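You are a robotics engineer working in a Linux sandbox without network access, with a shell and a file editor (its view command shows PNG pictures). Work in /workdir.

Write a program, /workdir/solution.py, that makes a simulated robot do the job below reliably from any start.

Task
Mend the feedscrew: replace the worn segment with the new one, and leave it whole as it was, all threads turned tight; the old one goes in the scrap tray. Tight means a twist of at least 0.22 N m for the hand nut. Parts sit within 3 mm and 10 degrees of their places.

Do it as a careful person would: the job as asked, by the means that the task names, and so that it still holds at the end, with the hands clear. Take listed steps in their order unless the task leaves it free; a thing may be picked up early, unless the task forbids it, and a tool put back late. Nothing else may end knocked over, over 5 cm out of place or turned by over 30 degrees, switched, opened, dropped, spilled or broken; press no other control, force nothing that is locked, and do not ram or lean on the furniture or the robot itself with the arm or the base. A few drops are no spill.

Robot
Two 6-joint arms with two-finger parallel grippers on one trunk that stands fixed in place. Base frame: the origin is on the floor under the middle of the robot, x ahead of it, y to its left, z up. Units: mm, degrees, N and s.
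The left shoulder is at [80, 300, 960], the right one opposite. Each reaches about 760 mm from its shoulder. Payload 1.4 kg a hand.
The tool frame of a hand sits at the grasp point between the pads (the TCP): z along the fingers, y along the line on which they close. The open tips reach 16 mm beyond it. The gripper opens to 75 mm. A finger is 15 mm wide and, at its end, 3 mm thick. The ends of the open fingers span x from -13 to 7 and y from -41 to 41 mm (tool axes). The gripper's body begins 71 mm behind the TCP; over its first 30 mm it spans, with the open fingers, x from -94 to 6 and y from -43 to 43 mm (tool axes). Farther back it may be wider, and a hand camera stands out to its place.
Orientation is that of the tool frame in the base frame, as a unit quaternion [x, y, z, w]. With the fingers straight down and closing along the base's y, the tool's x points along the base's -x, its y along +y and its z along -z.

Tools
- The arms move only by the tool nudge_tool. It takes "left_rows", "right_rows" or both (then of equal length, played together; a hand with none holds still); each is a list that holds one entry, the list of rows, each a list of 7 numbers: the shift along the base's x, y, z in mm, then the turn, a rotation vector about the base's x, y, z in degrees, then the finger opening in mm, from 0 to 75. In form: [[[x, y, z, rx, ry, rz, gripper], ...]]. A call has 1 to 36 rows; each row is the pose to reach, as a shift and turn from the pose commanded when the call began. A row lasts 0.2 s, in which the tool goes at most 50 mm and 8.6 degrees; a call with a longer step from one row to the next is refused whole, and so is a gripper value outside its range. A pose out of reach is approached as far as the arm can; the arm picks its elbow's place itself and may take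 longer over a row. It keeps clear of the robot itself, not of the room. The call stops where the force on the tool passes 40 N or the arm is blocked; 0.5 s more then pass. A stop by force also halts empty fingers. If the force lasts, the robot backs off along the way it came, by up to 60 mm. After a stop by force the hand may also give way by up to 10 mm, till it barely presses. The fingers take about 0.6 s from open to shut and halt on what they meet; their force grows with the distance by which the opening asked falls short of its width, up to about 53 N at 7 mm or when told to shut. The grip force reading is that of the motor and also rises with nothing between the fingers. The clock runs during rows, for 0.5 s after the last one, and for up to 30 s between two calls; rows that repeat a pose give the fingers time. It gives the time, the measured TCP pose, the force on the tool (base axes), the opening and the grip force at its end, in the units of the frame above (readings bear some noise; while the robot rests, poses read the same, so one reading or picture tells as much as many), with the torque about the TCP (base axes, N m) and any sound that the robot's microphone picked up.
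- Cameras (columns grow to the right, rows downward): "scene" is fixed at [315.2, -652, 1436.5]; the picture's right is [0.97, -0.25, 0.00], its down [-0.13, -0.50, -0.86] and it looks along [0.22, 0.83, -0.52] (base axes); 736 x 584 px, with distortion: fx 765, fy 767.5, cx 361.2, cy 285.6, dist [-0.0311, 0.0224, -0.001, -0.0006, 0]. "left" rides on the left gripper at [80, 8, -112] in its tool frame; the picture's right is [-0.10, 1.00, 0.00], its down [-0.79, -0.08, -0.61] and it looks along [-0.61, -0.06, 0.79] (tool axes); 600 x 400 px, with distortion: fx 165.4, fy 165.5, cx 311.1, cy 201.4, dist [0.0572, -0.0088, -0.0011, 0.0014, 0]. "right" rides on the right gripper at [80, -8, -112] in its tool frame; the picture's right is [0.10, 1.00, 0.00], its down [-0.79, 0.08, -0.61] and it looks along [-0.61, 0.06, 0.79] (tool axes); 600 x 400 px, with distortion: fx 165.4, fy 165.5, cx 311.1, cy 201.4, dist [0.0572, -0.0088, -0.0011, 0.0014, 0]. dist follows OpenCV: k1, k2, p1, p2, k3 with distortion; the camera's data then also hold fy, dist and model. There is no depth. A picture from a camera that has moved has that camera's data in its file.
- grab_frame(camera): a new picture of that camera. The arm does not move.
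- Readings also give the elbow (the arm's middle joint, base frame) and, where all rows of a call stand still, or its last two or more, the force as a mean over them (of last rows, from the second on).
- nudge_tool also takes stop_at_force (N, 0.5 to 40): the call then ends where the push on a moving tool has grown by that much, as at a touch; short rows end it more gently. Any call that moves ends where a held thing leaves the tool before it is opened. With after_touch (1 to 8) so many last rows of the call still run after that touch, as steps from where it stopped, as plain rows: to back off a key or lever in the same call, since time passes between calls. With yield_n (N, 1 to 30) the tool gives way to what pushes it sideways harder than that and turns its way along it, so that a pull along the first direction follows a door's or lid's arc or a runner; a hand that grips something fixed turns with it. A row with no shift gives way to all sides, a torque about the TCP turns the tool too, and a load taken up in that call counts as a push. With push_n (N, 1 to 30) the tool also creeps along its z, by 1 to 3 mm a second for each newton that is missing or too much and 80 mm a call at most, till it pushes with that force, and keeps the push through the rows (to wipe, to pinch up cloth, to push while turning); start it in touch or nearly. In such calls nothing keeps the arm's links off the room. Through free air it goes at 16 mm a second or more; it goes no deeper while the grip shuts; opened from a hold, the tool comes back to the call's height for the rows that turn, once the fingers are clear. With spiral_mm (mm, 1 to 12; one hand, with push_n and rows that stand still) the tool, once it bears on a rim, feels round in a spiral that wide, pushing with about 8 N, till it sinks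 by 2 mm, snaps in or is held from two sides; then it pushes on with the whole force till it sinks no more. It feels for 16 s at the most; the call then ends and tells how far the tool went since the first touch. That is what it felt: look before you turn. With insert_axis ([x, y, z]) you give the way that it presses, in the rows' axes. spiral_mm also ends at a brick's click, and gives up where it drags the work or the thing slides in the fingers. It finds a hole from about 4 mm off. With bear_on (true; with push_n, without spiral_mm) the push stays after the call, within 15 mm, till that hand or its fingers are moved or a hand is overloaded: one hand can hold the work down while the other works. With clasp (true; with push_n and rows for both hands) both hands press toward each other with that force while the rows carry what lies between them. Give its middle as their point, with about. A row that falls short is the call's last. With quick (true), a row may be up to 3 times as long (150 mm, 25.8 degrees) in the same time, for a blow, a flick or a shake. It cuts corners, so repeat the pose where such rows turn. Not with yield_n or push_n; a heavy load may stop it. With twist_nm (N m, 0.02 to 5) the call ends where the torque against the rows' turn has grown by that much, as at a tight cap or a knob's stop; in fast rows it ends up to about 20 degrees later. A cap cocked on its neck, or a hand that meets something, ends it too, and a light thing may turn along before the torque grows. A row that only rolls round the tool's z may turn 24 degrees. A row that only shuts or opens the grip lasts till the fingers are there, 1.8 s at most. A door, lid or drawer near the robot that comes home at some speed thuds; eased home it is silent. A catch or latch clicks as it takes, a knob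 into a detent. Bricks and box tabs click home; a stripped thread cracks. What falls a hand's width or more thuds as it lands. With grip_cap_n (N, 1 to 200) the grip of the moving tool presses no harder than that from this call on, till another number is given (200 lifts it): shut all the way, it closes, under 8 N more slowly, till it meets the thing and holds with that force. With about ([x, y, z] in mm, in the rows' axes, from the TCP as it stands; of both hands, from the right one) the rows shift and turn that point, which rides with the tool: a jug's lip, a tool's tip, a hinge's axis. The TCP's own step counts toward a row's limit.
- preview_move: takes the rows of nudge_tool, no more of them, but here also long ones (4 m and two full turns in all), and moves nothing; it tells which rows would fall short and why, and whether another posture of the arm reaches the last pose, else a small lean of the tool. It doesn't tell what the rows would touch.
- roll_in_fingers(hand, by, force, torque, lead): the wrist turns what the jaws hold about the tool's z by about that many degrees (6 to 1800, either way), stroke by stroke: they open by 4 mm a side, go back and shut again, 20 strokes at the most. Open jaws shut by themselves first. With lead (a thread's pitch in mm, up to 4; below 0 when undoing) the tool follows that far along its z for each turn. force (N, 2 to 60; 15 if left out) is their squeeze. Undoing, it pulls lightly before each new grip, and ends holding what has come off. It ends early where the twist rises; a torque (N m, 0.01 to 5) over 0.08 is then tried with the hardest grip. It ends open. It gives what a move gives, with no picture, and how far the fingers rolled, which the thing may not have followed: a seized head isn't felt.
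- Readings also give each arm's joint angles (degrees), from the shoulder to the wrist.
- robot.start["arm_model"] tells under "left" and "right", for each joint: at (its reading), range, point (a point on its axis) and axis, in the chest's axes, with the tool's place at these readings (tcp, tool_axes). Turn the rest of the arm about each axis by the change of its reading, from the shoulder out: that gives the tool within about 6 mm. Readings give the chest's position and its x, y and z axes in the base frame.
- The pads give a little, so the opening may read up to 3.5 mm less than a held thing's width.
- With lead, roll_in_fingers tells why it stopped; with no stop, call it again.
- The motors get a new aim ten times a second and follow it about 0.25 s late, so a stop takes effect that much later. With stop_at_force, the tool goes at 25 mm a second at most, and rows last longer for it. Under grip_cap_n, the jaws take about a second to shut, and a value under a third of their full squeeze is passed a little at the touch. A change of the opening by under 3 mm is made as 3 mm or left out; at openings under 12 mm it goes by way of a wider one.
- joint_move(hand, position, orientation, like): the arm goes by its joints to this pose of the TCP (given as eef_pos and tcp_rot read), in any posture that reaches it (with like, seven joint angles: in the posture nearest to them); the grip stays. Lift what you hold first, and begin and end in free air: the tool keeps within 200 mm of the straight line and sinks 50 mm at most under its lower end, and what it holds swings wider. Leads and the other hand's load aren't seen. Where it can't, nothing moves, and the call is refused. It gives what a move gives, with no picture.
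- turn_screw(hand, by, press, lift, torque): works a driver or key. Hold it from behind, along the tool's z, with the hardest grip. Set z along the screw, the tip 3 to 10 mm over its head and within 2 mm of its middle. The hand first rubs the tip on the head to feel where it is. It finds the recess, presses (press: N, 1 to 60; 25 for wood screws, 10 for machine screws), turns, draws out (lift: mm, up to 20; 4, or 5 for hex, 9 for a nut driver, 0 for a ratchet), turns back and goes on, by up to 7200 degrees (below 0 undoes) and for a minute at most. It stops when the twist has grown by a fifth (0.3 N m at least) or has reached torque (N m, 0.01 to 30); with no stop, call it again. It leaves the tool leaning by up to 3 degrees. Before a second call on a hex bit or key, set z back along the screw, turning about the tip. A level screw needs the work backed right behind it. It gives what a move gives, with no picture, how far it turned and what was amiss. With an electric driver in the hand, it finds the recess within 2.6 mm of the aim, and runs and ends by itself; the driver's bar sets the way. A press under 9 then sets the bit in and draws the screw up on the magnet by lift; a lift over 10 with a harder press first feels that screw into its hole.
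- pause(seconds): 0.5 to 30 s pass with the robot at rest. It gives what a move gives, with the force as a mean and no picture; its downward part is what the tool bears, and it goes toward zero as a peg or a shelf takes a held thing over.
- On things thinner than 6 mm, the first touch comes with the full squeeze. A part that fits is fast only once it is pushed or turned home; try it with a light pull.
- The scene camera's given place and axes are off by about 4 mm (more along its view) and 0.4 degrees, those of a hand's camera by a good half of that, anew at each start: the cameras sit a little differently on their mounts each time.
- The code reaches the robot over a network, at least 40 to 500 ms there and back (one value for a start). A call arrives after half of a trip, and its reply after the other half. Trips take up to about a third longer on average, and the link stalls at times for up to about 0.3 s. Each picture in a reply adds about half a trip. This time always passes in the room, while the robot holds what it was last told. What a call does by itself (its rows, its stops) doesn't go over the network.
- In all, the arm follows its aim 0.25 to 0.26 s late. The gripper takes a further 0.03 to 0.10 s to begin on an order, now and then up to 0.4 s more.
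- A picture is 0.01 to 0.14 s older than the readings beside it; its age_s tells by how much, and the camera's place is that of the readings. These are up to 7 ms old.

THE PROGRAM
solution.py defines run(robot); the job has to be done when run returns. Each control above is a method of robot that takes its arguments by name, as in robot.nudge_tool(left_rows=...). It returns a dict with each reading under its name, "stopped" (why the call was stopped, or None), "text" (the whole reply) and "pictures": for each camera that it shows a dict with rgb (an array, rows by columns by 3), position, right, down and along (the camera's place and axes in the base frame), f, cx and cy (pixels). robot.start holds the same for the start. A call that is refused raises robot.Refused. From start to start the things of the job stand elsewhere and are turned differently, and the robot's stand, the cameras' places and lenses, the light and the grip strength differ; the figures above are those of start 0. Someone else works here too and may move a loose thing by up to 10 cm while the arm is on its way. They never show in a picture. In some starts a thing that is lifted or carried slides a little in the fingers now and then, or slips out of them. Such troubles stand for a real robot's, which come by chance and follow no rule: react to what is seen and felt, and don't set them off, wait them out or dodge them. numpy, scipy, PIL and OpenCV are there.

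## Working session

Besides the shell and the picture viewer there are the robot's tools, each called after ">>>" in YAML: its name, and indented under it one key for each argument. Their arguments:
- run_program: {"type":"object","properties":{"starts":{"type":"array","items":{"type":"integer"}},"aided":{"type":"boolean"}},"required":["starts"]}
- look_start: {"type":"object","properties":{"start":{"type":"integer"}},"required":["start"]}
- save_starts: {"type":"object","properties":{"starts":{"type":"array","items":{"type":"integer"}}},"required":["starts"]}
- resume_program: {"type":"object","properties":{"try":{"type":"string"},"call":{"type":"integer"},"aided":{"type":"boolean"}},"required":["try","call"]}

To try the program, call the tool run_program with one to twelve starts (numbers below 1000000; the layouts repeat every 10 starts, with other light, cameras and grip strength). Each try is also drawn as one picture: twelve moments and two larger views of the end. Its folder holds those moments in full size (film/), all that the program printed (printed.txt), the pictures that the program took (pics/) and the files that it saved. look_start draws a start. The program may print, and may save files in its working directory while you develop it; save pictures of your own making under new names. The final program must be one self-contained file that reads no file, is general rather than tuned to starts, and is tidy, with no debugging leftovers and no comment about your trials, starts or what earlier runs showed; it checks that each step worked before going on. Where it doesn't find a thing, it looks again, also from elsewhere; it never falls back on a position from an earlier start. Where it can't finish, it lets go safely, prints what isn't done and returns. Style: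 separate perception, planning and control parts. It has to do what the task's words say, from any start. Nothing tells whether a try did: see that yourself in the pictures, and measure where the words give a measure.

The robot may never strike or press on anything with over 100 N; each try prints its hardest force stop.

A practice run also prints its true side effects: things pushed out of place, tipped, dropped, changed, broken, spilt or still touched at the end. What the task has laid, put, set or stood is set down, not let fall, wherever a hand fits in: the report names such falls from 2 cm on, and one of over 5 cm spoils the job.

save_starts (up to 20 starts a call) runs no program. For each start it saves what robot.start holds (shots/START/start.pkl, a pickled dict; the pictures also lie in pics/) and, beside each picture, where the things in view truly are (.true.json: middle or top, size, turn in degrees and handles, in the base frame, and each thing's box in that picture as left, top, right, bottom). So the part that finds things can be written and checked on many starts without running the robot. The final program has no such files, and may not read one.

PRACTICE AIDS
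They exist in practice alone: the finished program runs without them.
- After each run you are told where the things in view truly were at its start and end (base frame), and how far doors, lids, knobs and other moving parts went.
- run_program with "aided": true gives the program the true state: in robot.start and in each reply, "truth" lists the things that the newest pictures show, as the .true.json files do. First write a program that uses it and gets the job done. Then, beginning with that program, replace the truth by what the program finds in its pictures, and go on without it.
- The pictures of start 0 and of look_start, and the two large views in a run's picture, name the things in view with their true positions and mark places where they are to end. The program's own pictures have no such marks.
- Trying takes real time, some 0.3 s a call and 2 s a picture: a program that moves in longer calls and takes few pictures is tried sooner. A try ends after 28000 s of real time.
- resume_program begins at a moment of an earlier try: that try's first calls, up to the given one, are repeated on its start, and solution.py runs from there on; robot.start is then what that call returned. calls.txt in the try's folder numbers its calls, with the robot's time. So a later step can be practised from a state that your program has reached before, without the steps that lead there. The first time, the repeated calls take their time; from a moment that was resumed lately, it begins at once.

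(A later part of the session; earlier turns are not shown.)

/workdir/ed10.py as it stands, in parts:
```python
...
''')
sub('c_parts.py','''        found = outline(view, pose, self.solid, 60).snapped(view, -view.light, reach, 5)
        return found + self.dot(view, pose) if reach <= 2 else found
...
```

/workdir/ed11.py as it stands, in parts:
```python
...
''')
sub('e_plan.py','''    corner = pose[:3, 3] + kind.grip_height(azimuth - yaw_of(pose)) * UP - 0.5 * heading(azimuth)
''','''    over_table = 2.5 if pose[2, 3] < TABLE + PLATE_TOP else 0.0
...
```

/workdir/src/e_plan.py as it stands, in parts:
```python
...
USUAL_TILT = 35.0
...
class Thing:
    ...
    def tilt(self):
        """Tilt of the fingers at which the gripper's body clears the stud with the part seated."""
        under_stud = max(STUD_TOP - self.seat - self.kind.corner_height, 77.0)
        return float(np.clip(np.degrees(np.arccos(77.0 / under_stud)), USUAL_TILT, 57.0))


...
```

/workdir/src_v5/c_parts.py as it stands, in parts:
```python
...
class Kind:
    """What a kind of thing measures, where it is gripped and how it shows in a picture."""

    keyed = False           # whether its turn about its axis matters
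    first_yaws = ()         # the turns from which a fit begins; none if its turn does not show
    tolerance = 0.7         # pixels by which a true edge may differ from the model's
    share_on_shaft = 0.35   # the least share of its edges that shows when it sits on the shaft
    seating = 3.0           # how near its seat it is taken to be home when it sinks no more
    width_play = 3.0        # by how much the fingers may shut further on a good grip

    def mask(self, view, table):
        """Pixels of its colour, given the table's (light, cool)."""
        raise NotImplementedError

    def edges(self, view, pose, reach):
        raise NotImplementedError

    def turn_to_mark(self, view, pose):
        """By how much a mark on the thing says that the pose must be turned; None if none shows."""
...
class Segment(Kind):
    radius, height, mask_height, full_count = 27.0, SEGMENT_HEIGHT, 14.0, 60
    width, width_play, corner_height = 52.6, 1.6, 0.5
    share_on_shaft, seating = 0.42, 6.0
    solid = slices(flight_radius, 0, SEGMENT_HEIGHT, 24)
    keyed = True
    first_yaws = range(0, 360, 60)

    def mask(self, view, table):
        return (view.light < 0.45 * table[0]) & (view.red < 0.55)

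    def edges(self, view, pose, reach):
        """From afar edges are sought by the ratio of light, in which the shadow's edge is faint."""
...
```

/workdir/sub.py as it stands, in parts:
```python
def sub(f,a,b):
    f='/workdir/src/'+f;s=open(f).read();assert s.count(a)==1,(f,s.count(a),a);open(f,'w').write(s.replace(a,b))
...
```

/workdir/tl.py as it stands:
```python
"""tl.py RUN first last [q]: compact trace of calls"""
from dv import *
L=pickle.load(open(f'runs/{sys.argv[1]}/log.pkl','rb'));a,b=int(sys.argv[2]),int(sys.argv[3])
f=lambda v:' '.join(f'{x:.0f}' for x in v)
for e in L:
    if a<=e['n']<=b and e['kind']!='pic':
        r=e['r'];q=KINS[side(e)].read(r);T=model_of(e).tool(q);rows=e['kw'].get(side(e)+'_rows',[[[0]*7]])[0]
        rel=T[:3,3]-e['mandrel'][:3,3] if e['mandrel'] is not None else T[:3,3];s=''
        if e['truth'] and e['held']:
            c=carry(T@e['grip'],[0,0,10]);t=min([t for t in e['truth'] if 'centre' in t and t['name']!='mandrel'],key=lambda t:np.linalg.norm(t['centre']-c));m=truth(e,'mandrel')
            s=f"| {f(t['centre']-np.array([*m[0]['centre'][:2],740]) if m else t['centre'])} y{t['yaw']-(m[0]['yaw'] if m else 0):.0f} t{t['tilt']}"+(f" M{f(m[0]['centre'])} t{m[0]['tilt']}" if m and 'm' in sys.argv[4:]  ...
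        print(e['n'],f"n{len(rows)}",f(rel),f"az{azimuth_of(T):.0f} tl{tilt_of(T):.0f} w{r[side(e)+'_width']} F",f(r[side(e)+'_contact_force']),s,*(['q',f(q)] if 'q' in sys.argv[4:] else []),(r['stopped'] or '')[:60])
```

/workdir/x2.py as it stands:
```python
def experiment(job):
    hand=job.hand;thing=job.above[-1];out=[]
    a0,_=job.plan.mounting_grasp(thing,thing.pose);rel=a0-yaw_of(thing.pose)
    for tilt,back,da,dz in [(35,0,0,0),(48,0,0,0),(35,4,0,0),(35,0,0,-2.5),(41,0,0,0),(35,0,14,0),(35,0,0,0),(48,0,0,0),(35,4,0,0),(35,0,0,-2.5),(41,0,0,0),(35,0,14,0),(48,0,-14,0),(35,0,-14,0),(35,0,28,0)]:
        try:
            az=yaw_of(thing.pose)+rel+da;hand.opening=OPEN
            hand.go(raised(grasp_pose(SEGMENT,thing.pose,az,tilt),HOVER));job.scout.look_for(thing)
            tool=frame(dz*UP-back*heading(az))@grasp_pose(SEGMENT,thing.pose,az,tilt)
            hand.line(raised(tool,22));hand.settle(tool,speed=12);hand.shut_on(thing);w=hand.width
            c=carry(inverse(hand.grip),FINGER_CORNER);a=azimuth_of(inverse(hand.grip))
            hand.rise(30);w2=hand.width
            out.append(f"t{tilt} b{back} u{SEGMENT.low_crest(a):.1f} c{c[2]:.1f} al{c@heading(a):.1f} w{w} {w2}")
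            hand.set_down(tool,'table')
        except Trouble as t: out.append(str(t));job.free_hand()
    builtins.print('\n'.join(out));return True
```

```bash
cd /workdir; python - <<'E'
from sub import *
sub('c_parts.py','''    width_play = 3.0        # by how much the fingers may shut further on a good grip
''','''    width_play = 3.0        # by how much the fingers may shut further on a good grip
    least_tilt = 35.0       # the least tilt of the fingers at which they hold it steadily
''')
sub('c_parts.py','''    share_on_shaft, seating = 0.42, 6.0
''','''    share_on_shaft, seating, least_tilt = 0.42, 6.0, 43.0
''')
sub('e_plan.py','np.arccos(77.0 / under_stud)), USUAL_TILT, 57.0)','np.arccos(77.0 / under_stud)), self.kind.least_tilt, 57.0)')
E
python build.py && python undefined.py; awk 'length>118{print FILENAME": "FNR}' src/[a-y]*.py; python t20.py 041 | sed 's/ s([^)]*)//g; s/ t([^)]*)//g' | cut -c1-150
```

```text
undefined set()
unused {'__add__', '__getattr__', 'run', '__len__', '_'}
unknown attrs set()
041 60 new e( 0.7,-2.0) n9 |seg e(-0.4,-1.5) n8 |seg e(-0.2,-2.7) n6 |end e( 0.8,-2.1) n5 |han e( 0.4,-1.5) n1 
041 61 new e( 1.5,-0.0) n9 |seg e( 1.1,-0.1) n8 |seg e( 1.8, 0.7) n6 |end e( 2.7,-0.6) n4 |han e( 1.9,-2.0) n15
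041 62 new e(-0.2,-1.3) n11|seg e( 1.3,-1.8) n10|seg e( 0.2,-0.2) n7 |end e( 0.2,-0.4) n5 |han e( 0.7,-0.6) n2 
041 63 new e(-0.2, 0.2) n9 |seg e(-0.0,-2.0) n8 |seg e( 0.4,-1.3) n7 |end e( 0.6,-0.7) n5 |han e(-1.0,-0.6) n2 
041 64 new e( 0.6, 1.0) n9 |seg e( 0.9,-1.4) n7 |seg e( 1.4, 0.8) n6 |end e( 0.8,-0.8) n4 |han e( 3.0,-0.7) n1 
041 65 new e(-0.7,-2.3) n10|seg e(-1.9, 0.7) n8 |seg e(-1.1,-1.9) n6 |end e(-0.9,-0.1) n4 |han e(-1.3,-0.4) n2 
041 66 new e(-1.5, 1.2) n11|seg e(-1.1, 0.4) n9 |seg e(-1.0, 1.3) n6 |end e(-0.3,-1.1) n4 |han e(-1.8,-0.5) n2 
041 67 new e( 3.5, 1.2) n7 |seg e( 1.8,-1.3) n8 |seg e( 2.4,-1.8) n6 |end e( 0.4,-1.4) n4 |han e( 0.7,-0.5) n1 
041 68 new e( 0.0,-1.6) n10|seg e( 1.4, 0.3) n8 |seg e( 0.7,-1.0) n6 |end e( 0.6,-0.1) n4 |han e( 0.0,-0.7) n2 
041 69 new e(-1.2,-1.2) n10|seg e(-3.4,-2.2) n9 |seg e(-1.6,-2.5) n8 |end e(-2.4,-1.3) n5 |han e(-3.3,-1.7) n2 
```

>>> run_program:
  starts: [70,71,72,73,74,75,76,77,78,79]
  aided: true

```text
start 70: the program ran to its end; ended at 989 s after 408 calls; force stops 0; side effects: none; picture: runs/043_start70/film.png
truly, at the start (base frame, mm): mandrel middle [530.0, 226.0, 826.0], turned -134.0 degrees; segment middle [530.0, 226.0, 782.0], turned -134.0 degrees; segment middle [516.0, 381.0, 754.0], turned -58.0 degrees; segment middle [530.0, 226.0, 839.0], turned -134.0 degrees; segment middle [530.0, 226.0, 867.0], turned -134.0 degrees; end collar middle [530.0, 226.0, 889.0], turned -134.0 degrees; hand nut middle [530.0, 226.0, 909.0], turned -134.0 degrees; worn segment middle [530.0, 226.0, 810.0], turned -134.0 degrees; scrap tray top [606.0, -64.0, 744.0], turned -53.0 degrees; lab beaker middle [550.0, -460.0, 917.0], turned -90.0 degrees; green plug middle [707.0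, 435.0, 747.0], turned -180.0 degrees; yellow plug middle [749.0, 427.0, 747.0], turned 0.0 degrees; top left counter drawer middle [622.0, -520.0, 744.0], slid to 0.0 (shut 0.0, open 445.0); scrap tray middle [606.0, -64.0, 754.0], turned -53.0 degrees; lab bottle middle [720.0, -350.0, 938.0], turned -90.0 degrees; cap middle [720.0, -350.0, 999.0], turned -90.0 degrees
truly, at the end (base frame, mm): mandrel middle [530.0, 226.0, 826.0], turned -134.0 degrees; segment middle [530.0, 226.0, 782.0], turned -134.0 degrees; segment middle [530.0, 226.0, 810.0], turned -134.0 degrees; segment middle [530.0, 225.0, 839.0], turned -137.0 degrees; segment middle [530.0, 225.0, 867.0], turned -135.0 degrees; end collar middle [531.0, 225.0, 889.0], turned -135.0 degrees; hand nut middle [530.0, 226.0, 909.0], turned 67.0 degrees; worn segment middle [606.0, -67.0, 758.0], turned -159.0 degrees; scrap tray top [606.0, -65.0, 744.0], turned -53.0 degrees; lab beaker middle [550.0, -460.0, 917.0], turned -90.0 degrees; cap middle [720.0, -350.0, 999.0], turned -90.0 degrees; lab bottle middle [720.0, -350.0, 938.0], turned -90.0 degrees
truly, parts that move: top left counter drawer slides from 0 (shut) to 445 (open) mm: 0 at the start, 0 to 0 on the way, 0 at the end
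399@977  pull up True (2.9, 0.58) 157.3
408@989 DONE

start 71: the program ran to its end; ended at 1005 s after 442 calls; force stops 0; side effects: none; picture: runs/043_start71/film.png
truly, at the start (base frame, mm): mandrel middle [517.0, 212.0, 826.0], turned -93.0 degrees; segment middle [517.0, 212.0, 782.0], turned -93.0 degrees; segment middle [536.0, 382.0, 754.0], turned -64.0 degrees; segment middle [517.0, 212.0, 839.0], turned -93.0 degrees; segment middle [517.0, 212.0, 867.0], turned -93.0 degrees; end collar middle [517.0, 212.0, 889.0], turned -93.0 degrees; hand nut middle [517.0, 212.0, 909.0], turned -93.0 degrees; worn segment middle [517.0, 212.0, 810.0], turned -93.0 degrees; scrap tray top [621.0, 6.0, 744.0], turned -83.0 degrees; lab beaker middle [550.0, -460.0, 917.0], turned -90.0 degrees; green plug middle [707.0, 435.0, 747.0], turned -180.0 degrees; scrap tray middle [621.0, 6.0, 754.0], turned -83.0 degrees; top left counter drawer middle [622.0, -520.0, 744.0], slid to 0.0 (shut 0.0, open 445.0); yellow plug middle [749.0, 427.0, 747.0], turned 0.0 degrees; lab bottle middle [720.0, -350.0, 938.0], turned -90.0 degrees; cap middle [720.0, -350.0, 999.0], turned -90.0 degrees
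truly, at the end (base frame, mm): mandrel middle [517.0, 213.0, 826.0], turned -93.0 degrees; segment middle [518.0, 213.0, 782.0], turned -93.0 degrees; segment middle [517.0, 213.0, 810.0], turned -95.0 degrees; segment middle [517.0, 212.0, 839.0], turned -94.0 degrees; segment middle [517.0, 212.0, 867.0], turned -94.0 degrees; end collar middle [517.0, 212.0, 889.0], turned -94.0 degrees; hand nut middle [517.0, 213.0, 909.0], turned 108.0 degrees; worn segment middle [623.0, 3.0, 758.0], turned -129.0 degrees; scrap tray top [621.0, 6.0, 744.0], turned -83.0 degrees; lab beaker middle [550.0, -460.0, 917.0], turned -90.0 degrees; cap middle [720.0, -350.0, 999.0], turned -90.0 degrees; lab bottle middle [720.0, -350.0, 938.0], turned -90.0 degrees
truly, parts that move: top left counter drawer slides from 0 (shut) to 445 (open) mm: 0 at the start, 0 to 0 on the way, 0 at the end
232@507   ! stopped in row 5 (left hand): the held thing left the tool; the commanded pose i []
232@507 Trouble: the segment 3 slipped out of the fingers.
268@577  look segment 4 False [565.2 495.6] err [58.2 74.6  0.1] yaw -2 tilt 0
433@994  pull up True (3.4, 0.47) 157.3
442@1006 DONE

start 72: the program ran to its end; ended at 1008 s after 431 calls; force stops 0; side effects: none; picture: runs/043_start72/film.png
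truly, at the start (base frame, mm): mandrel middle [426.0, 221.0, 826.0], turned -58.0 degrees; segment middle [426.0, 221.0, 782.0], turned -58.0 degrees; segment middle [331.0, 330.0, 754.0], turned 175.0 degrees; segment middle [426.0, 221.0, 839.0], turned -58.0 degrees; segment middle [426.0, 221.0, 867.0], turned -58.0 degrees; end collar middle [426.0, 221.0, 889.0], turned -58.0 degrees; hand nut middle [426.0, 221.0, 909.0], turned -58.0 degrees; worn segment middle [426.0, 221.0, 810.0], turned -58.0 degrees; scrap tray top [508.0, -3.0, 744.0], turned -62.0 degrees; lab beaker middle [450.0, -460.0, 917.0], turned -90.0 degrees; cap middle [620.0, -350.0, 999.0], turned -90.0 degrees; top left counter drawer middle [522.0, -520.0, 744.0], slid to 0.0 (shut 0.0, open 445.0); lab bottle middle [620.0, -350.0, 938.0], turned -90.0 degrees; green plug middle [607.0, 435.0, 747.0], turned -180.0 degrees
truly, at the end (base frame, mm): mandrel middle [426.0, 221.0, 826.0], turned -58.0 degrees; segment middle [426.0, 221.0, 782.0], turned -58.0 degrees; segment middle [426.0, 221.0, 810.0], turned 119.0 degrees; segment middle [426.0, 220.0, 839.0], turned -61.0 degrees; segment middle [426.0, 220.0, 867.0], turned -58.0 degrees; end collar middle [426.0, 220.0, 889.0], turned -151.0 degrees; hand nut middle [426.0, 221.0, 909.0], turned 155.0 degrees; worn segment middle [509.0, -6.0, 758.0], turned -56.0 degrees; scrap tray top [508.0, -3.0, 744.0], turned -62.0 degrees; lab beaker middle [450.0, -460.0, 917.0], turned -90.0 degrees; cap middle [620.0, -350.0, 999.0], turned -90.0 degrees; top left counter drawer middle [522.0, -520.0, 744.0], slid to 0.0 (shut 0.0, open 445.0); lab bottle middle [620.0, -350.0, 938.0], turned -90.0 degrees; green plug middle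 [607.0, 435.0, 747.0], turned -180.0 degrees
truly, parts that move: top left counter drawer slides from 0 (shut) to 445 (open) mm: 0 at the start, 0 to 0 on the way, 0 at the end
131@325   ! stopped in row 5 (left hand): the held thing left the tool; the commanded pose i ['heard: thud']
131@325 Trouble: the end collar slipped out of the fingers.
183@415 Trouble: the worn segment has slid in the fingers.
184@416   ! stopped in row 3 (left hand): the held thing left the tool; the commanded pose i []
184@416 Trouble: the worn segment slipped out of the fingers.
267@580  shut segment 4 False w 75.0 az -10 u 16.1
422@994  pull up True (3.4, 0.51) 157.3
431@1008 DONE

start 73: the program ran to its end; ended at 1073 s after 421 calls; force stops 0; side effects: none; picture: runs/043_start73/film.png
truly, at the start (base frame, mm): mandrel middle [482.0, 56.0, 826.0], turned -77.0 degrees; segment middle [482.0, 56.0, 782.0], turned -77.0 degrees; segment middle [330.0, 147.0, 754.0], turned -33.0 degrees; segment middle [482.0, 56.0, 839.0], turned -77.0 degrees; segment middle [482.0, 56.0, 867.0], turned -77.0 degrees; end collar middle [482.0, 56.0, 889.0], turned -77.0 degrees; hand nut middle [482.0, 56.0, 909.0], turned -77.0 degrees; worn segment middle [482.0, 56.0, 810.0], turned -77.0 degrees; scrap tray top [538.0, -131.0, 744.0], turned -61.0 degrees; scrap tray middle [538.0, -131.0, 754.0], turned -61.0 degrees; green plug middle [607.0, 385.0, 747.0], turned -180.0 degrees; yellow plug middle [649.0, 377.0, 747.0], turned 0.0 degrees; lab beaker middle [450.0, -510.0, 917.0], turned -90.0 degrees; lab bottle middle [620.0, -400.0, 938.0], turned -90.0 degrees; cap middle [620.0, -400.0, 999.0], turned -90.0 degrees; top left counter drawer middle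 [522.0, -570.0, 744.0], slid to 0.0 (shut 0.0, open 445.0)
truly, at the end (base frame, mm): mandrel middle [482.0, 56.0, 826.0], turned -77.0 degrees; segment middle [482.0, 56.0, 782.0], turned -77.0 degrees; segment middle [482.0, 55.0, 810.0], turned -83.0 degrees; segment middle [482.0, 55.0, 839.0], turned -80.0 degrees; segment middle [482.0, 56.0, 867.0], turned -77.0 degrees; end collar middle [481.0, 56.0, 889.0], turned -76.0 degrees; hand nut middle [482.0, 56.0, 909.0], turned 119.0 degrees; worn segment middle [538.0, -136.0, 758.0], turned -63.0 degrees; scrap tray top [537.0, -132.0, 744.0], turned -60.0 degrees; lab beaker middle [450.0, -510.0, 917.0], turned -90.0 degrees; cap middle [620.0, -400.0, 999.0], turned -90.0 degrees; lab bottle middle [620.0, -400.0, 938.0], turned -90.0 degrees; scrap tray middle [537.0, -132.0, 754.0], turned -60.0 degrees; green plug middle [607.0, 385.0, 747.0], turned -180.0 degrees; yellow plug middle [649.0, 377.0, 747.0], turned 0.0 degrees; top left counter drawer middle [522.0, -570.0, 744.0], slid to 0.0 (shut 0.0, open 445.0)
truly, parts that move: top left counter drawer slides from 0 (shut) to 445 (open) mm: 0 at the start, 0 to 0 on the way, 0 at the end
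412@1056  pull up True (3.2, 0.5) 157.3
421@1073 DONE

start 74: the program ran to its end; ended at 1050 s after 422 calls; force stops 0; side effects: none; picture: runs/043_start74/film.png
truly, at the start (base frame, mm): mandrel middle [517.0, 151.0, 826.0], turned -110.0 degrees; segment middle [517.0, 151.0, 782.0], turned -110.0 degrees; segment middle [347.0, 271.0, 754.0], turned -40.0 degrees; segment middle [517.0, 151.0, 839.0], turned -110.0 degrees; segment middle [517.0, 151.0, 867.0], turned -110.0 degrees; end collar middle [517.0, 151.0, 889.0], turned -110.0 degrees; hand nut middle [517.0, 151.0, 909.0], turned -110.0 degrees; worn segment middle [517.0, 151.0, 810.0], turned -110.0 degrees; scrap tray top [567.0, -25.0, 744.0], turned -86.0 degrees; green plug middle [607.0, 385.0, 747.0], turned -180.0 degrees; lab bottle middle [620.0, -400.0, 938.0], turned -90.0 degrees; lab beaker middle [450.0, -510.0, 917.0], turned -90.0 degrees; yellow plug middle [649.0, 377.0, 747.0], turned 0.0 degrees; scrap tray middle [567.0, -25.0, 754.0], turned -86.0 degrees; cap middle [620.0, -400.0, 999.0], turned -90.0 degrees; top left counter drawer middle [522.0, -570.0, 744.0], slid to 0.0 (shut 0.0, open 445.0)
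truly, at the end (base frame, mm): mandrel middle [517.0, 151.0, 826.0], turned -110.0 degrees; segment middle [517.0, 151.0, 782.0], turned -110.0 degrees; segment middle [517.0, 151.0, 810.0], turned -110.0 degrees; segment middle [517.0, 151.0, 839.0], turned -111.0 degrees; segment middle [517.0, 151.0, 867.0], turned -111.0 degrees; end collar middle [517.0, 151.0, 889.0], turned -110.0 degrees; hand nut middle [517.0, 151.0, 909.0], turned 80.0 degrees; worn segment middle [570.0, -28.0, 758.0], turned -140.0 degrees; scrap tray top [567.0, -25.0, 744.0], turned -86.0 degrees; lab beaker middle [450.0, -510.0, 917.0], turned -90.0 degrees; cap middle [620.0, -400.0, 999.0], turned -90.0 degrees; lab bottle middle [620.0, -400.0, 938.0], turned -90.0 degrees; green plug middle [607.0, 385.0, 747.0], turned -180.0 degrees; yellow plug middle [649.0, 377.0, 747.0], turned 0.0 degrees
truly, parts that move: top left counter drawer slides from 0 (shut) to 445 (open) mm: 0 at the start, 0 to 0 on the way, 0 at the end
413@1033  pull up True (2.9, 0.6) 157.3
422@1050 DONE

start 75: the program ran to its end; ended at 1253 s after 560 calls; force stops 0; side effects: none; picture: runs/043_start75/film.png
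truly, at the start (base frame, mm): mandrel middle [493.0, 38.0, 826.0], turned -124.0 degrees; segment middle [493.0, 38.0, 782.0], turned -124.0 degrees; segment middle [376.0, 230.0, 754.0], turned -62.0 degrees; segment middle [493.0, 38.0, 839.0], turned -124.0 degrees; segment middle [493.0, 38.0, 867.0], turned -124.0 degrees; end collar middle [493.0, 38.0, 889.0], turned -124.0 degrees; hand nut middle [493.0, 38.0, 909.0], turned -124.0 degrees; worn segment middle [493.0, 38.0, 810.0], turned -124.0 degrees; scrap tray top [556.0, -192.0, 744.0], turned -59.0 degrees; green plug middle [657.0, 335.0, 747.0], turned -180.0 degrees; scrap tray middle [556.0, -192.0, 754.0], turned -59.0 degrees; lab beaker middle [500.0, -560.0, 917.0], turned -90.0 degrees; yellow plug middle [699.0, 327.0, 747.0], turned 0.0 degrees; lab bottle middle [670.0, -450.0, 938.0], turned -90.0 degrees; top left counter drawer middle [572.0, -620.0, 744.0], slid to 0.0 (shut 0.0, open 445.0); leak tester middle [469.0, 708.0, 768.0], turned -90.0 degrees
truly, at the end (base frame, mm): mandrel middle [493.0, 38.0, 826.0], turned -124.0 degrees; segment middle [493.0, 39.0, 782.0], turned -125.0 degrees; segment middle [493.0, 38.0, 810.0], turned -125.0 degrees; segment middle [493.0, 39.0, 839.0], turned -120.0 degrees; segment middle [493.0, 39.0, 867.0], turned -125.0 degrees; end collar middle [493.0, 38.0, 889.0], turned -125.0 degrees; hand nut middle [493.0, 38.0, 909.0], turned 59.0 degrees; worn segment middle [556.0, -194.0, 758.0], turned -171.0 degrees; scrap tray top [556.0, -192.0, 744.0], turned -59.0 degrees; lab beaker middle [500.0, -560.0, 917.0], turned -90.0 degrees; scrap tray middle [556.0, -192.0, 754.0], turned -59.0 degrees; lab bottle middle [670.0, -450.0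, 938.0], turned -90.0 degrees; green plug middle [657.0, 335.0, 747.0], turned -180.0 degrees
truly, parts that move: top left counter drawer slides from 0 (shut) to 445 (open) mm: 0 at the start, 0 to 0 on the way, 0 at the end
165@395 Trouble: the segment 3 has slid in the fingers.
260@585   ! stopped in row 6 (left hand): the held thing left the tool; the commanded pose i []
260@585 Trouble: the segment 3 slipped out of the fingers.
310@680   ! stopped in row 6 (left hand): the held thing left the tool; the commanded pose i []
310@680 Trouble: the segment 4 slipped out of the fingers.
488@1137  pull up False (2.4, 0.22) 157.3
497@1154  pull up True (3.5, 0.67) 157.2
521@1191 calib right [3.3 0.7 0.7 1.8 1.5 2.4 1.5 2.1 2. ] err [-2.6  1.3  0. ] yaw 0 tilt 0 [ 0.  -0.8  0.2  0.  -0.4 -3.3]
529@1208   ! stopped in row 5 (right hand): the held thing left the tool; the commanded pose  []
529@1208 Trouble: the worn segment slipped out of the fingers.
560@1253 DONE

start 76: the program ran to its end; ended at 1064 s after 433 calls; force stops 0; side effects: none; picture: runs/043_start76/film.png
truly, at the start (base frame, mm): mandrel middle [498.0, 225.0, 826.0], turned -102.0 degrees; segment middle [498.0, 225.0, 782.0], turned -102.0 degrees; segment middle [523.0, 367.0, 754.0], turned -76.0 degrees; segment middle [498.0, 225.0, 839.0], turned -102.0 degrees; segment middle [498.0, 225.0, 867.0], turned -102.0 degrees; end collar middle [498.0, 225.0, 889.0], turned -102.0 degrees; hand nut middle [498.0, 225.0, 909.0], turned -102.0 degrees; worn segment middle [498.0, 225.0, 810.0], turned -102.0 degrees; scrap tray top [508.0, 44.0, 744.0], turned -89.0 degrees; lab beaker middle [450.0, -460.0, 917.0], turned -90.0 degrees; cap middle [620.0, -350.0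, 999.0], turned -90.0 degrees; lab bottle middle [620.0, -350.0, 938.0], turned -90.0 degrees; top left counter drawer middle [522.0, -520.0, 744.0], slid to 0.0 (shut 0.0, open 445.0); scrap tray middle [508.0, 44.0, 754.0], turned -89.0 degrees; green plug middle [607.0, 435.0, 747.0], turned -180.0 degrees
truly, at the end (base frame, mm): mandrel middle [498.0, 225.0, 826.0], turned -102.0 degrees; segment middle [498.0, 225.0, 782.0], turned -103.0 degrees; segment middle [498.0, 225.0, 810.0], turned -104.0 degrees; segment middle [498.0, 225.0, 839.0], turned -105.0 degrees; segment middle [498.0, 225.0, 867.0], turned -102.0 degrees; end collar middle [498.0, 225.0, 889.0], turned -102.0 degrees; hand nut middle [498.0, 225.0, 909.0], turned 102.0 degrees; worn segment middle [512.0, 39.0, 758.0], turned -138.0 degrees; scrap tray top [508.0, 44.0, 744.0], turned -89.0 degrees; lab beaker middle [450.0, -460.0, 917.0], turned -90.0 degrees; cap middle [620.0, -350.0, 999.0], turned -90.0 degrees; lab bottle middle [620.0, -350.0, 938.0], turned -90.0 degrees; top left counter drawer middle [522.0, -520.0, 744.0], slid to 0.0 (shut 0.0, open 445.0); scrap tray middle [508.0, 44.0, 754.0], turned -89.0 degrees; green plug middle [607.0, 435.0, 747.0], turned -180.0 degrees
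truly, parts that move: top left counter drawer slides from 0 (shut) to 445 (open) mm: 0 at the start, 0 to 0 on the way, 0 at the end
163@409   ! stopped in row 5 (left hand): the held thing left the tool; the commanded pose i []
163@409 Trouble: the segment 3 slipped out of the fingers.
214@506   ! stopped in row 6 (left hand): the held thing left the tool; the commanded pose i []
214@506 Trouble: the new segment slipped out of the fingers.
424@1048  pull up True (2.8, 0.48) 157.3
433@1064 DONE

start 77: the program ran to its end; ended at 973 s after 415 calls; force stops 0; side effects: none; picture: runs/043_start77/film.png
truly, at the start (base frame, mm): mandrel middle [514.0, 114.0, 826.0], turned -38.0 degrees; segment middle [514.0, 114.0, 782.0], turned -38.0 degrees; segment middle [340.0, 171.0, 754.0], turned -28.0 degrees; segment middle [514.0, 114.0, 839.0], turned -38.0 degrees; segment middle [514.0, 114.0, 867.0], turned -38.0 degrees; end collar middle [514.0, 114.0, 889.0], turned -38.0 degrees; hand nut middle [514.0, 114.0, 909.0], turned -38.0 degrees; worn segment middle [514.0, 114.0, 810.0], turned -38.0 degrees; scrap tray top [527.0, -98.0, 744.0], turned -125.0 degrees; lab beaker middle [450.0, -460.0, 917.0], turned -90.0 degrees; cap middle [620.0, -350.0, 999.0], turned -90.0 degrees; top left counter drawer middle [522.0, -520.0, 744.0], slid to 0.0 (shut 0.0, open 445.0); lab bottle middle [620.0, -350.0, 938.0], turned -90.0 degrees; green plug middle [607.0, 435.0, 747.0], turned -180.0 degrees
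truly, at the end (base frame, mm): mandrel middle [514.0, 114.0, 826.0], turned -38.0 degrees; segment middle [514.0, 114.0, 782.0], turned -38.0 degrees; segment middle [514.0, 113.0, 810.0], turned -42.0 degrees; segment middle [514.0, 113.0, 839.0], turned -41.0 degrees; segment middle [514.0, 114.0, 867.0], turned -42.0 degrees; end collar middle [514.0, 113.0, 889.0], turned -38.0 degrees; hand nut middle [514.0, 114.0, 909.0], turned 172.0 degrees; worn segment middle [527.0, -98.0, 758.0], turned -51.0 degrees; scrap tray top [527.0, -98.0, 744.0], turned -125.0 degrees; lab beaker middle [450.0, -460.0, 917.0], turned -90.0 degrees; cap middle [620.0, -350.0, 999.0], turned -90.0 degrees; top left counter drawer middle [522.0, -520.0, 744.0], slid to 0.0 (shut 0.0, open 445.0); lab bottle middle [620.0, -350.0, 938.0], turned -90.0 degrees; green plug middle [607.0, 435.0, 747.0], turned -180.0 degrees
truly, parts that move: top left counter drawer slides from 0 (shut) to 445 (open) mm: 0 at the start, 0 to 0 on the way, 0 at the end
406@957  pull up True (3.0, 0.6) 157.3
415@973 DONE

start 78: the program ran to its end; ended at 1140 s after 469 calls; force stops 0; side effects: none; picture: runs/043_start78/film.png
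truly, at the start (base frame, mm): mandrel middle [495.0, 71.0, 826.0], turned -120.0 degrees; segment middle [495.0, 71.0, 782.0], turned -120.0 degrees; segment middle [435.0, 284.0, 754.0], turned -43.0 degrees; segment middle [495.0, 71.0, 839.0], turned -120.0 degrees; segment middle [495.0, 71.0, 867.0], turned -120.0 degrees; end collar middle [495.0, 71.0, 889.0], turned -120.0 degrees; hand nut middle [495.0, 71.0, 909.0], turned -120.0 degrees; worn segment middle [495.0, 71.0, 810.0], turned -120.0 degrees; scrap tray top [590.0, -153.0, 744.0], turned -67.0 degrees; green plug middle [657.0, 335.0, 747.0], turned -180.0 degrees; lab beaker middle [500.0, -560.0, 917.0], turned -90.0 degrees; yellow plug middle [699.0, 327.0, 747.0], turned 0.0 degrees; scrap tray middle [590.0, -153.0, 754.0], turned -67.0 degrees; lab bottle middle [670.0, -450.0, 938.0], turned -90.0 degrees; cap middle [670.0, -450.0, 999.0], turned -90.0 degrees; leak tester middle [469.0, 708.0, 768.0], turned -90.0 degrees
truly, at the end (base frame, mm): mandrel middle [495.0, 71.0, 826.0], turned -120.0 degrees; segment middle [496.0, 71.0, 782.0], turned -119.0 degrees; segment middle [495.0, 71.0, 810.0], turned -120.0 degrees; segment middle [496.0, 71.0, 839.0], turned -121.0 degrees; segment middle [496.0, 71.0, 867.0], turned -119.0 degrees; end collar middle [496.0, 71.0, 889.0], turned -120.0 degrees; hand nut middle [495.0, 71.0, 909.0], turned 86.0 degrees; worn segment middle [590.0, -156.0, 758.0], turned -177.0 degrees; scrap tray top [590.0, -153.0, 744.0], turned -67.0 degrees; lab beaker middle [500.0, -560.0, 917.0], turned -90.0 degrees; cap middle [670.0, -450.0, 999.0], turned -90.0 degrees; lab bottle middle [670.0, -450.0, 938.0], turned -90.0 degrees; scrap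 tray middle [590.0, -153.0, 754.0], turned -67.0 degrees; green plug middle [657.0, 335.0, 747.0], turned -180.0 degrees
424@1062  pull up True (3.2, 0.47) 157.3
448@1101 calib right [3.4 1.1 2.5 2.  2.  0.9 0.6 2.1 1.1] err [1.4 0.5 0. ] yaw -0 tilt 0 [ 0.   0.  -0.3  0.1  1.6 -0.2]
469@1140 DONE

start 79: the program ran to its end; ended at 986 s after 426 calls; force stops 0; side effects: none; picture: runs/043_start79/film.png
truly, at the start (base frame, mm): mandrel middle [486.0, 59.0, 826.0], turned -53.0 degrees; segment middle [486.0, 59.0, 782.0], turned -53.0 degrees; segment middle [384.0, 207.0, 754.0], turned -74.0 degrees; segment middle [486.0, 59.0, 839.0], turned -53.0 degrees; segment middle [486.0, 59.0, 867.0], turned -53.0 degrees; end collar middle [486.0, 59.0, 889.0], turned -53.0 degrees; hand nut middle [486.0, 59.0, 909.0], turned -53.0 degrees; worn segment middle [486.0, 59.0, 810.0], turned -53.0 degrees; scrap tray top [464.0, -129.0, 744.0], turned -127.0 degrees; scrap tray middle [464.0, -129.0, 754.0], turned -127.0 degrees; green plug middle [607.0, 335.0, 747.0], turned -180.0 degrees; yellow plug middle [649.0, 327.0, 747.0], turned 0.0 degrees; lab bottle middle [620.0, -450.0, 938.0], turned -90.0 degrees; leak tester middle [419.0, 708.0, 768.0], turned -90.0 degrees; top left counter drawer middle [522.0, -620.0, 744.0], slid to 0.0 (shut 0.0, open 445.0); leaflet middle [767.0, 48.0, 873.0], turned -90.0 degrees
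truly, at the end (base frame, mm): mandrel middle [486.0, 59.0, 826.0], turned -53.0 degrees; segment middle [486.0, 59.0, 782.0], turned -53.0 degrees; segment middle [486.0, 59.0, 810.0], turned -56.0 degrees; segment middle [486.0, 59.0, 839.0], turned -60.0 degrees; segment middle [486.0, 59.0, 867.0], turned -54.0 degrees; end collar middle [486.0, 59.0, 889.0], turned -52.0 degrees; hand nut middle [486.0, 59.0, 909.0], turned -88.0 degrees; worn segment middle [465.0, -130.0, 758.0], turned -71.0 degrees; scrap tray top [464.0, -129.0, 744.0], turned -127.0 degrees; lab beaker middle [450.0, -560.0, 917.0], turned -90.0 degrees; cap middle [620.0, -450.0, 999.0], turned -90.0 degrees; lab bottle middle [620.0, -450.0, 938.0], turned -90.0 degrees; scrap tray middle [464.0, -129.0, 754.0], turned -127.0 degrees; green plug middle [607.0, 335.0, 747.0], turned -180.0 degrees; yellow plug middle [649.0, 327.0, 747.0], turned 0.0 degrees
truly, parts that move: top left counter drawer slides from 0 (shut) to 445 (open) mm: 0 at the start, 0 to 0 on the way, 0 at the end
417@971  pull up True (3.3, 0.53) 157.3
426@986 DONE
```

```bash
cd /workdir && ls && python tl.py 043_start75 254 263; python t34.py 043 | head -80
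```

```text
an1.py
an2.py
ba.py
ba2.py
ba3.py
build.py
cam.py
crop.py
devlib.py
dv.py
e1.py
e2.py
e3.py
e4.py
e5.py
e6.py
e7.py
ed.py
ed10.py
ed11.py
ed12.py
ed2.py
ed3.py
ed4.py
ed5.py
ed6.py
ed7.py
ed8.py
ed9.py
fing.pkl
fing.py
fing2.pkl
fing2.py
fits.pkl
fitv.py
geo.py
grips.pkl
kin.py
models.pkl
pics
reach.py
runs
shots
solution.py
solution_probe.txt
solution_v4.txt
src
src_v1
src_v2
src_v3
src_v5
start0
sub.py
t1.py
t10.py
t11.py
t12.py
t13.py
t14.py
t15.py
t16.py
t17.py
t18.py
t19.py
t2.py
t20.py
t21.py
t22.py
t23.py
t24.py
t25.py
t26.py
t27.py
t28.py
t29.py
t3.py
t30.py
t31.py
t32.py
t33.py
t34.py
t4.py
t5.py
t6.py
t7.py
t8.py
t8b.py
t9.py
tl.py
undefined.py
v
x1.py
x2.py
255 n6 -105 71 83 az-30 tl43 w74.5 F 1 -1 1  
257 n5 -103 74 42 az-30 tl43 w74.5 F -0 -2 2  
258 n5 -104 75 20 az-30 tl43 w74.4 F -2 0 5  
259 n2 -104 75 20 az-30 tl43 w52.0 F 0 0 3  
260 n6 -102 73 86 az-30 tl43 w0.0 F 0 -1 -0 | -122 50 14 y-47 t0 stopped in row 6 (left hand): the held thing left the tool; 
261 n2 -102 73 86 az-30 tl43 w75.0 F 0 0 -0  
262 n6 -81 25 165 az-16 tl43 w75.0 F 0 1 -2  
04372 181 S 16.2 5.3 -0.4 52.8 45.0 0 48.0 False
04375 163 S 8.5 1.9 -0.0 52.4 45.2 0 42.9 True
04375 277 T 9.1 2.9 0.4 51.0 51.0 6 43.3 True
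T 2 [(-9, 3, 0), (4, 2, 0), (5, 1, 0)]
T 7.5 [(4, 4, 0), (5, 1, 0)]
T 8.2 [(4, 4, 0), (5, 4, 0), (6, 1, 0)]
T 9 [(6, 2, 1), (7, 1, 0)]
T 12 [(7, 11, 0)]
S 2 []
S 7.5 [(6, 1, 0), (7, 2, 0)]
S 8.2 [(6, 4, 1), (7, 10, 0)]
S 9 [(6, 2, 0), (7, 1, 0)]
S 12 [(7, 13, 1)]
```

```bash
cd /workdir && cat tl.py; cat t34.py; cat runs/043_start75/printed.txt | tail -150 | cut -c1-200
```

```text
"""tl.py RUN first last [q]: compact trace of calls"""
from dv import *
L=pickle.load(open(f'runs/{sys.argv[1]}/log.pkl','rb'));a,b=int(sys.argv[2]),int(sys.argv[3])
f=lambda v:' '.join(f'{x:.0f}' for x in v)
for e in L:
    if a<=e['n']<=b and e['kind']!='pic':
        r=e['r'];q=KINS[side(e)].read(r);T=model_of(e).tool(q);rows=e['kw'].get(side(e)+'_rows',[[[0]*7]])[0]
        rel=T[:3,3]-e['mandrel'][:3,3] if e['mandrel'] is not None else T[:3,3];s=''
        if e['truth'] and e['held']:
            c=carry(T@e['grip'],[0,0,10]);t=min([t for t in e['truth'] if 'centre' in t and t['name']!='mandrel'],key=lambda t:np.linalg.norm(t['centre']-c));m=truth(e,'mandrel')
            s=f"| {f(t['centre']-np.array([*m[0]['centre'][:2],740]) if m else t['centre'])} y{t['yaw']-(m[0]['yaw'] if m else 0):.0f} t{t['tilt']}"+(f" M{f(m[0]['centre'])} t{m[0]['tilt']}" if m and 'm' in sys.argv[4:] else '')
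        print(e['n'],f"n{len(rows)}",f(rel),f"az{azimuth_of(T):.0f} tl{tilt_of(T):.0f} w{r[side(e)+'_width']} F",f(r[side(e)+'_contact_force']),s,*(['q',f(q)] if 'q' in sys.argv[4:] else []),(r['stopped'] or '')[:60])
"""t34.py RUNS: quality of segment grips"""
from dv import *
R=[]
for run in sys.argv[1:]:
  for d in sorted(glob.glob(f'runs/{run}_start*')):
    L=[e for e in pickle.load(open(d+'/log.pkl','rb')) if e['kind']!='pic']
    for i,e in enumerate(L[:-3]):
        n=L[i+1]
        if e.get('held') is None and n.get('held') and 'seg' in n['held'] and side(e)=='left':
            G=n['grip'];T=inverse(G);az=azimuth_of(T);u=SEGMENT.low_crest(az);corner=carry(T,[7,0,16]);al=corner@heading(az)
            tool=model_of(e).tool(KIN.read(e['r']))
            w=[x['r']['left_width'] for x in L[i:i+3]]
            t=min([t for t in L[i+2]['truth'] if 'centre' in t and 'seg' in t['name']],key=lambda t:np.linalg.norm(t['centre']-model_of(n).tool(KIN.read(L[i+2]['r']))[:3,3])) if L[i+2].get('truth') else dict(tilt=-1)
            left=(SEGMENT_HEIGHT*(az+270)/360-2.5)%SEGMENT_HEIGHT<SEGMENT_HEIGHT/2
            R.append((d[5:8]+d[14:],e['n'],'T' if tool[2,3]<775 else 'S',u,corner[2],al,w[0],w[2],t['tilt'],tilt_of(T),left))
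pickle.dump(R,open('grips.pkl','wb'))
for r in R:
    if min(r[6:8])<51.6: print(*[f'{x:.1f}' if isinstance(x,float) else x for x in r])
for k in 'TS':
  for lo,hi in((2,7.5),(7.5,8.2),(8.2,9),(9,12),(12,17)):
    S=[r for r in R if r[2]==k and lo<=r[3]<hi]
    print(k,lo,[(a,len(X),sum(min(r[6:8])<51.4 for r in X)) for a,b in((-9,4),(4,5),(5,6),(6,7),(7,20)) for X in[[r for r in S if a<=r[3]-r[4]<b]] if X])
165@395 Trouble: the segment 3 has slid in the fingers.
260@585   ! stopped in row 6 (left hand): the held thing left the tool; the commanded pose i []
260@585 Trouble: the segment 3 slipped out of the fingers.
310@680   ! stopped in row 6 (left hand): the held thing left the tool; the commanded pose i []
310@680 Trouble: the segment 4 slipped out of the fingers.
488@1137  pull up False (2.4, 0.22) 157.3
497@1154  pull up True (3.5, 0.67) 157.2
521@1191 calib right [3.3 0.7 0.7 1.8 1.5 2.4 1.5 2.1 2. ] err [-2.6  1.3  0. ] yaw 0 tilt 0 [ 0.  -0.8  0.2  0.  -0.4 -3.3]
529@1208   ! stopped in row 5 (right hand): the held thing left the tool; the commanded pose  []
529@1208 Trouble: the worn segment slipped out of the fingers.
560@1253 DONE
```

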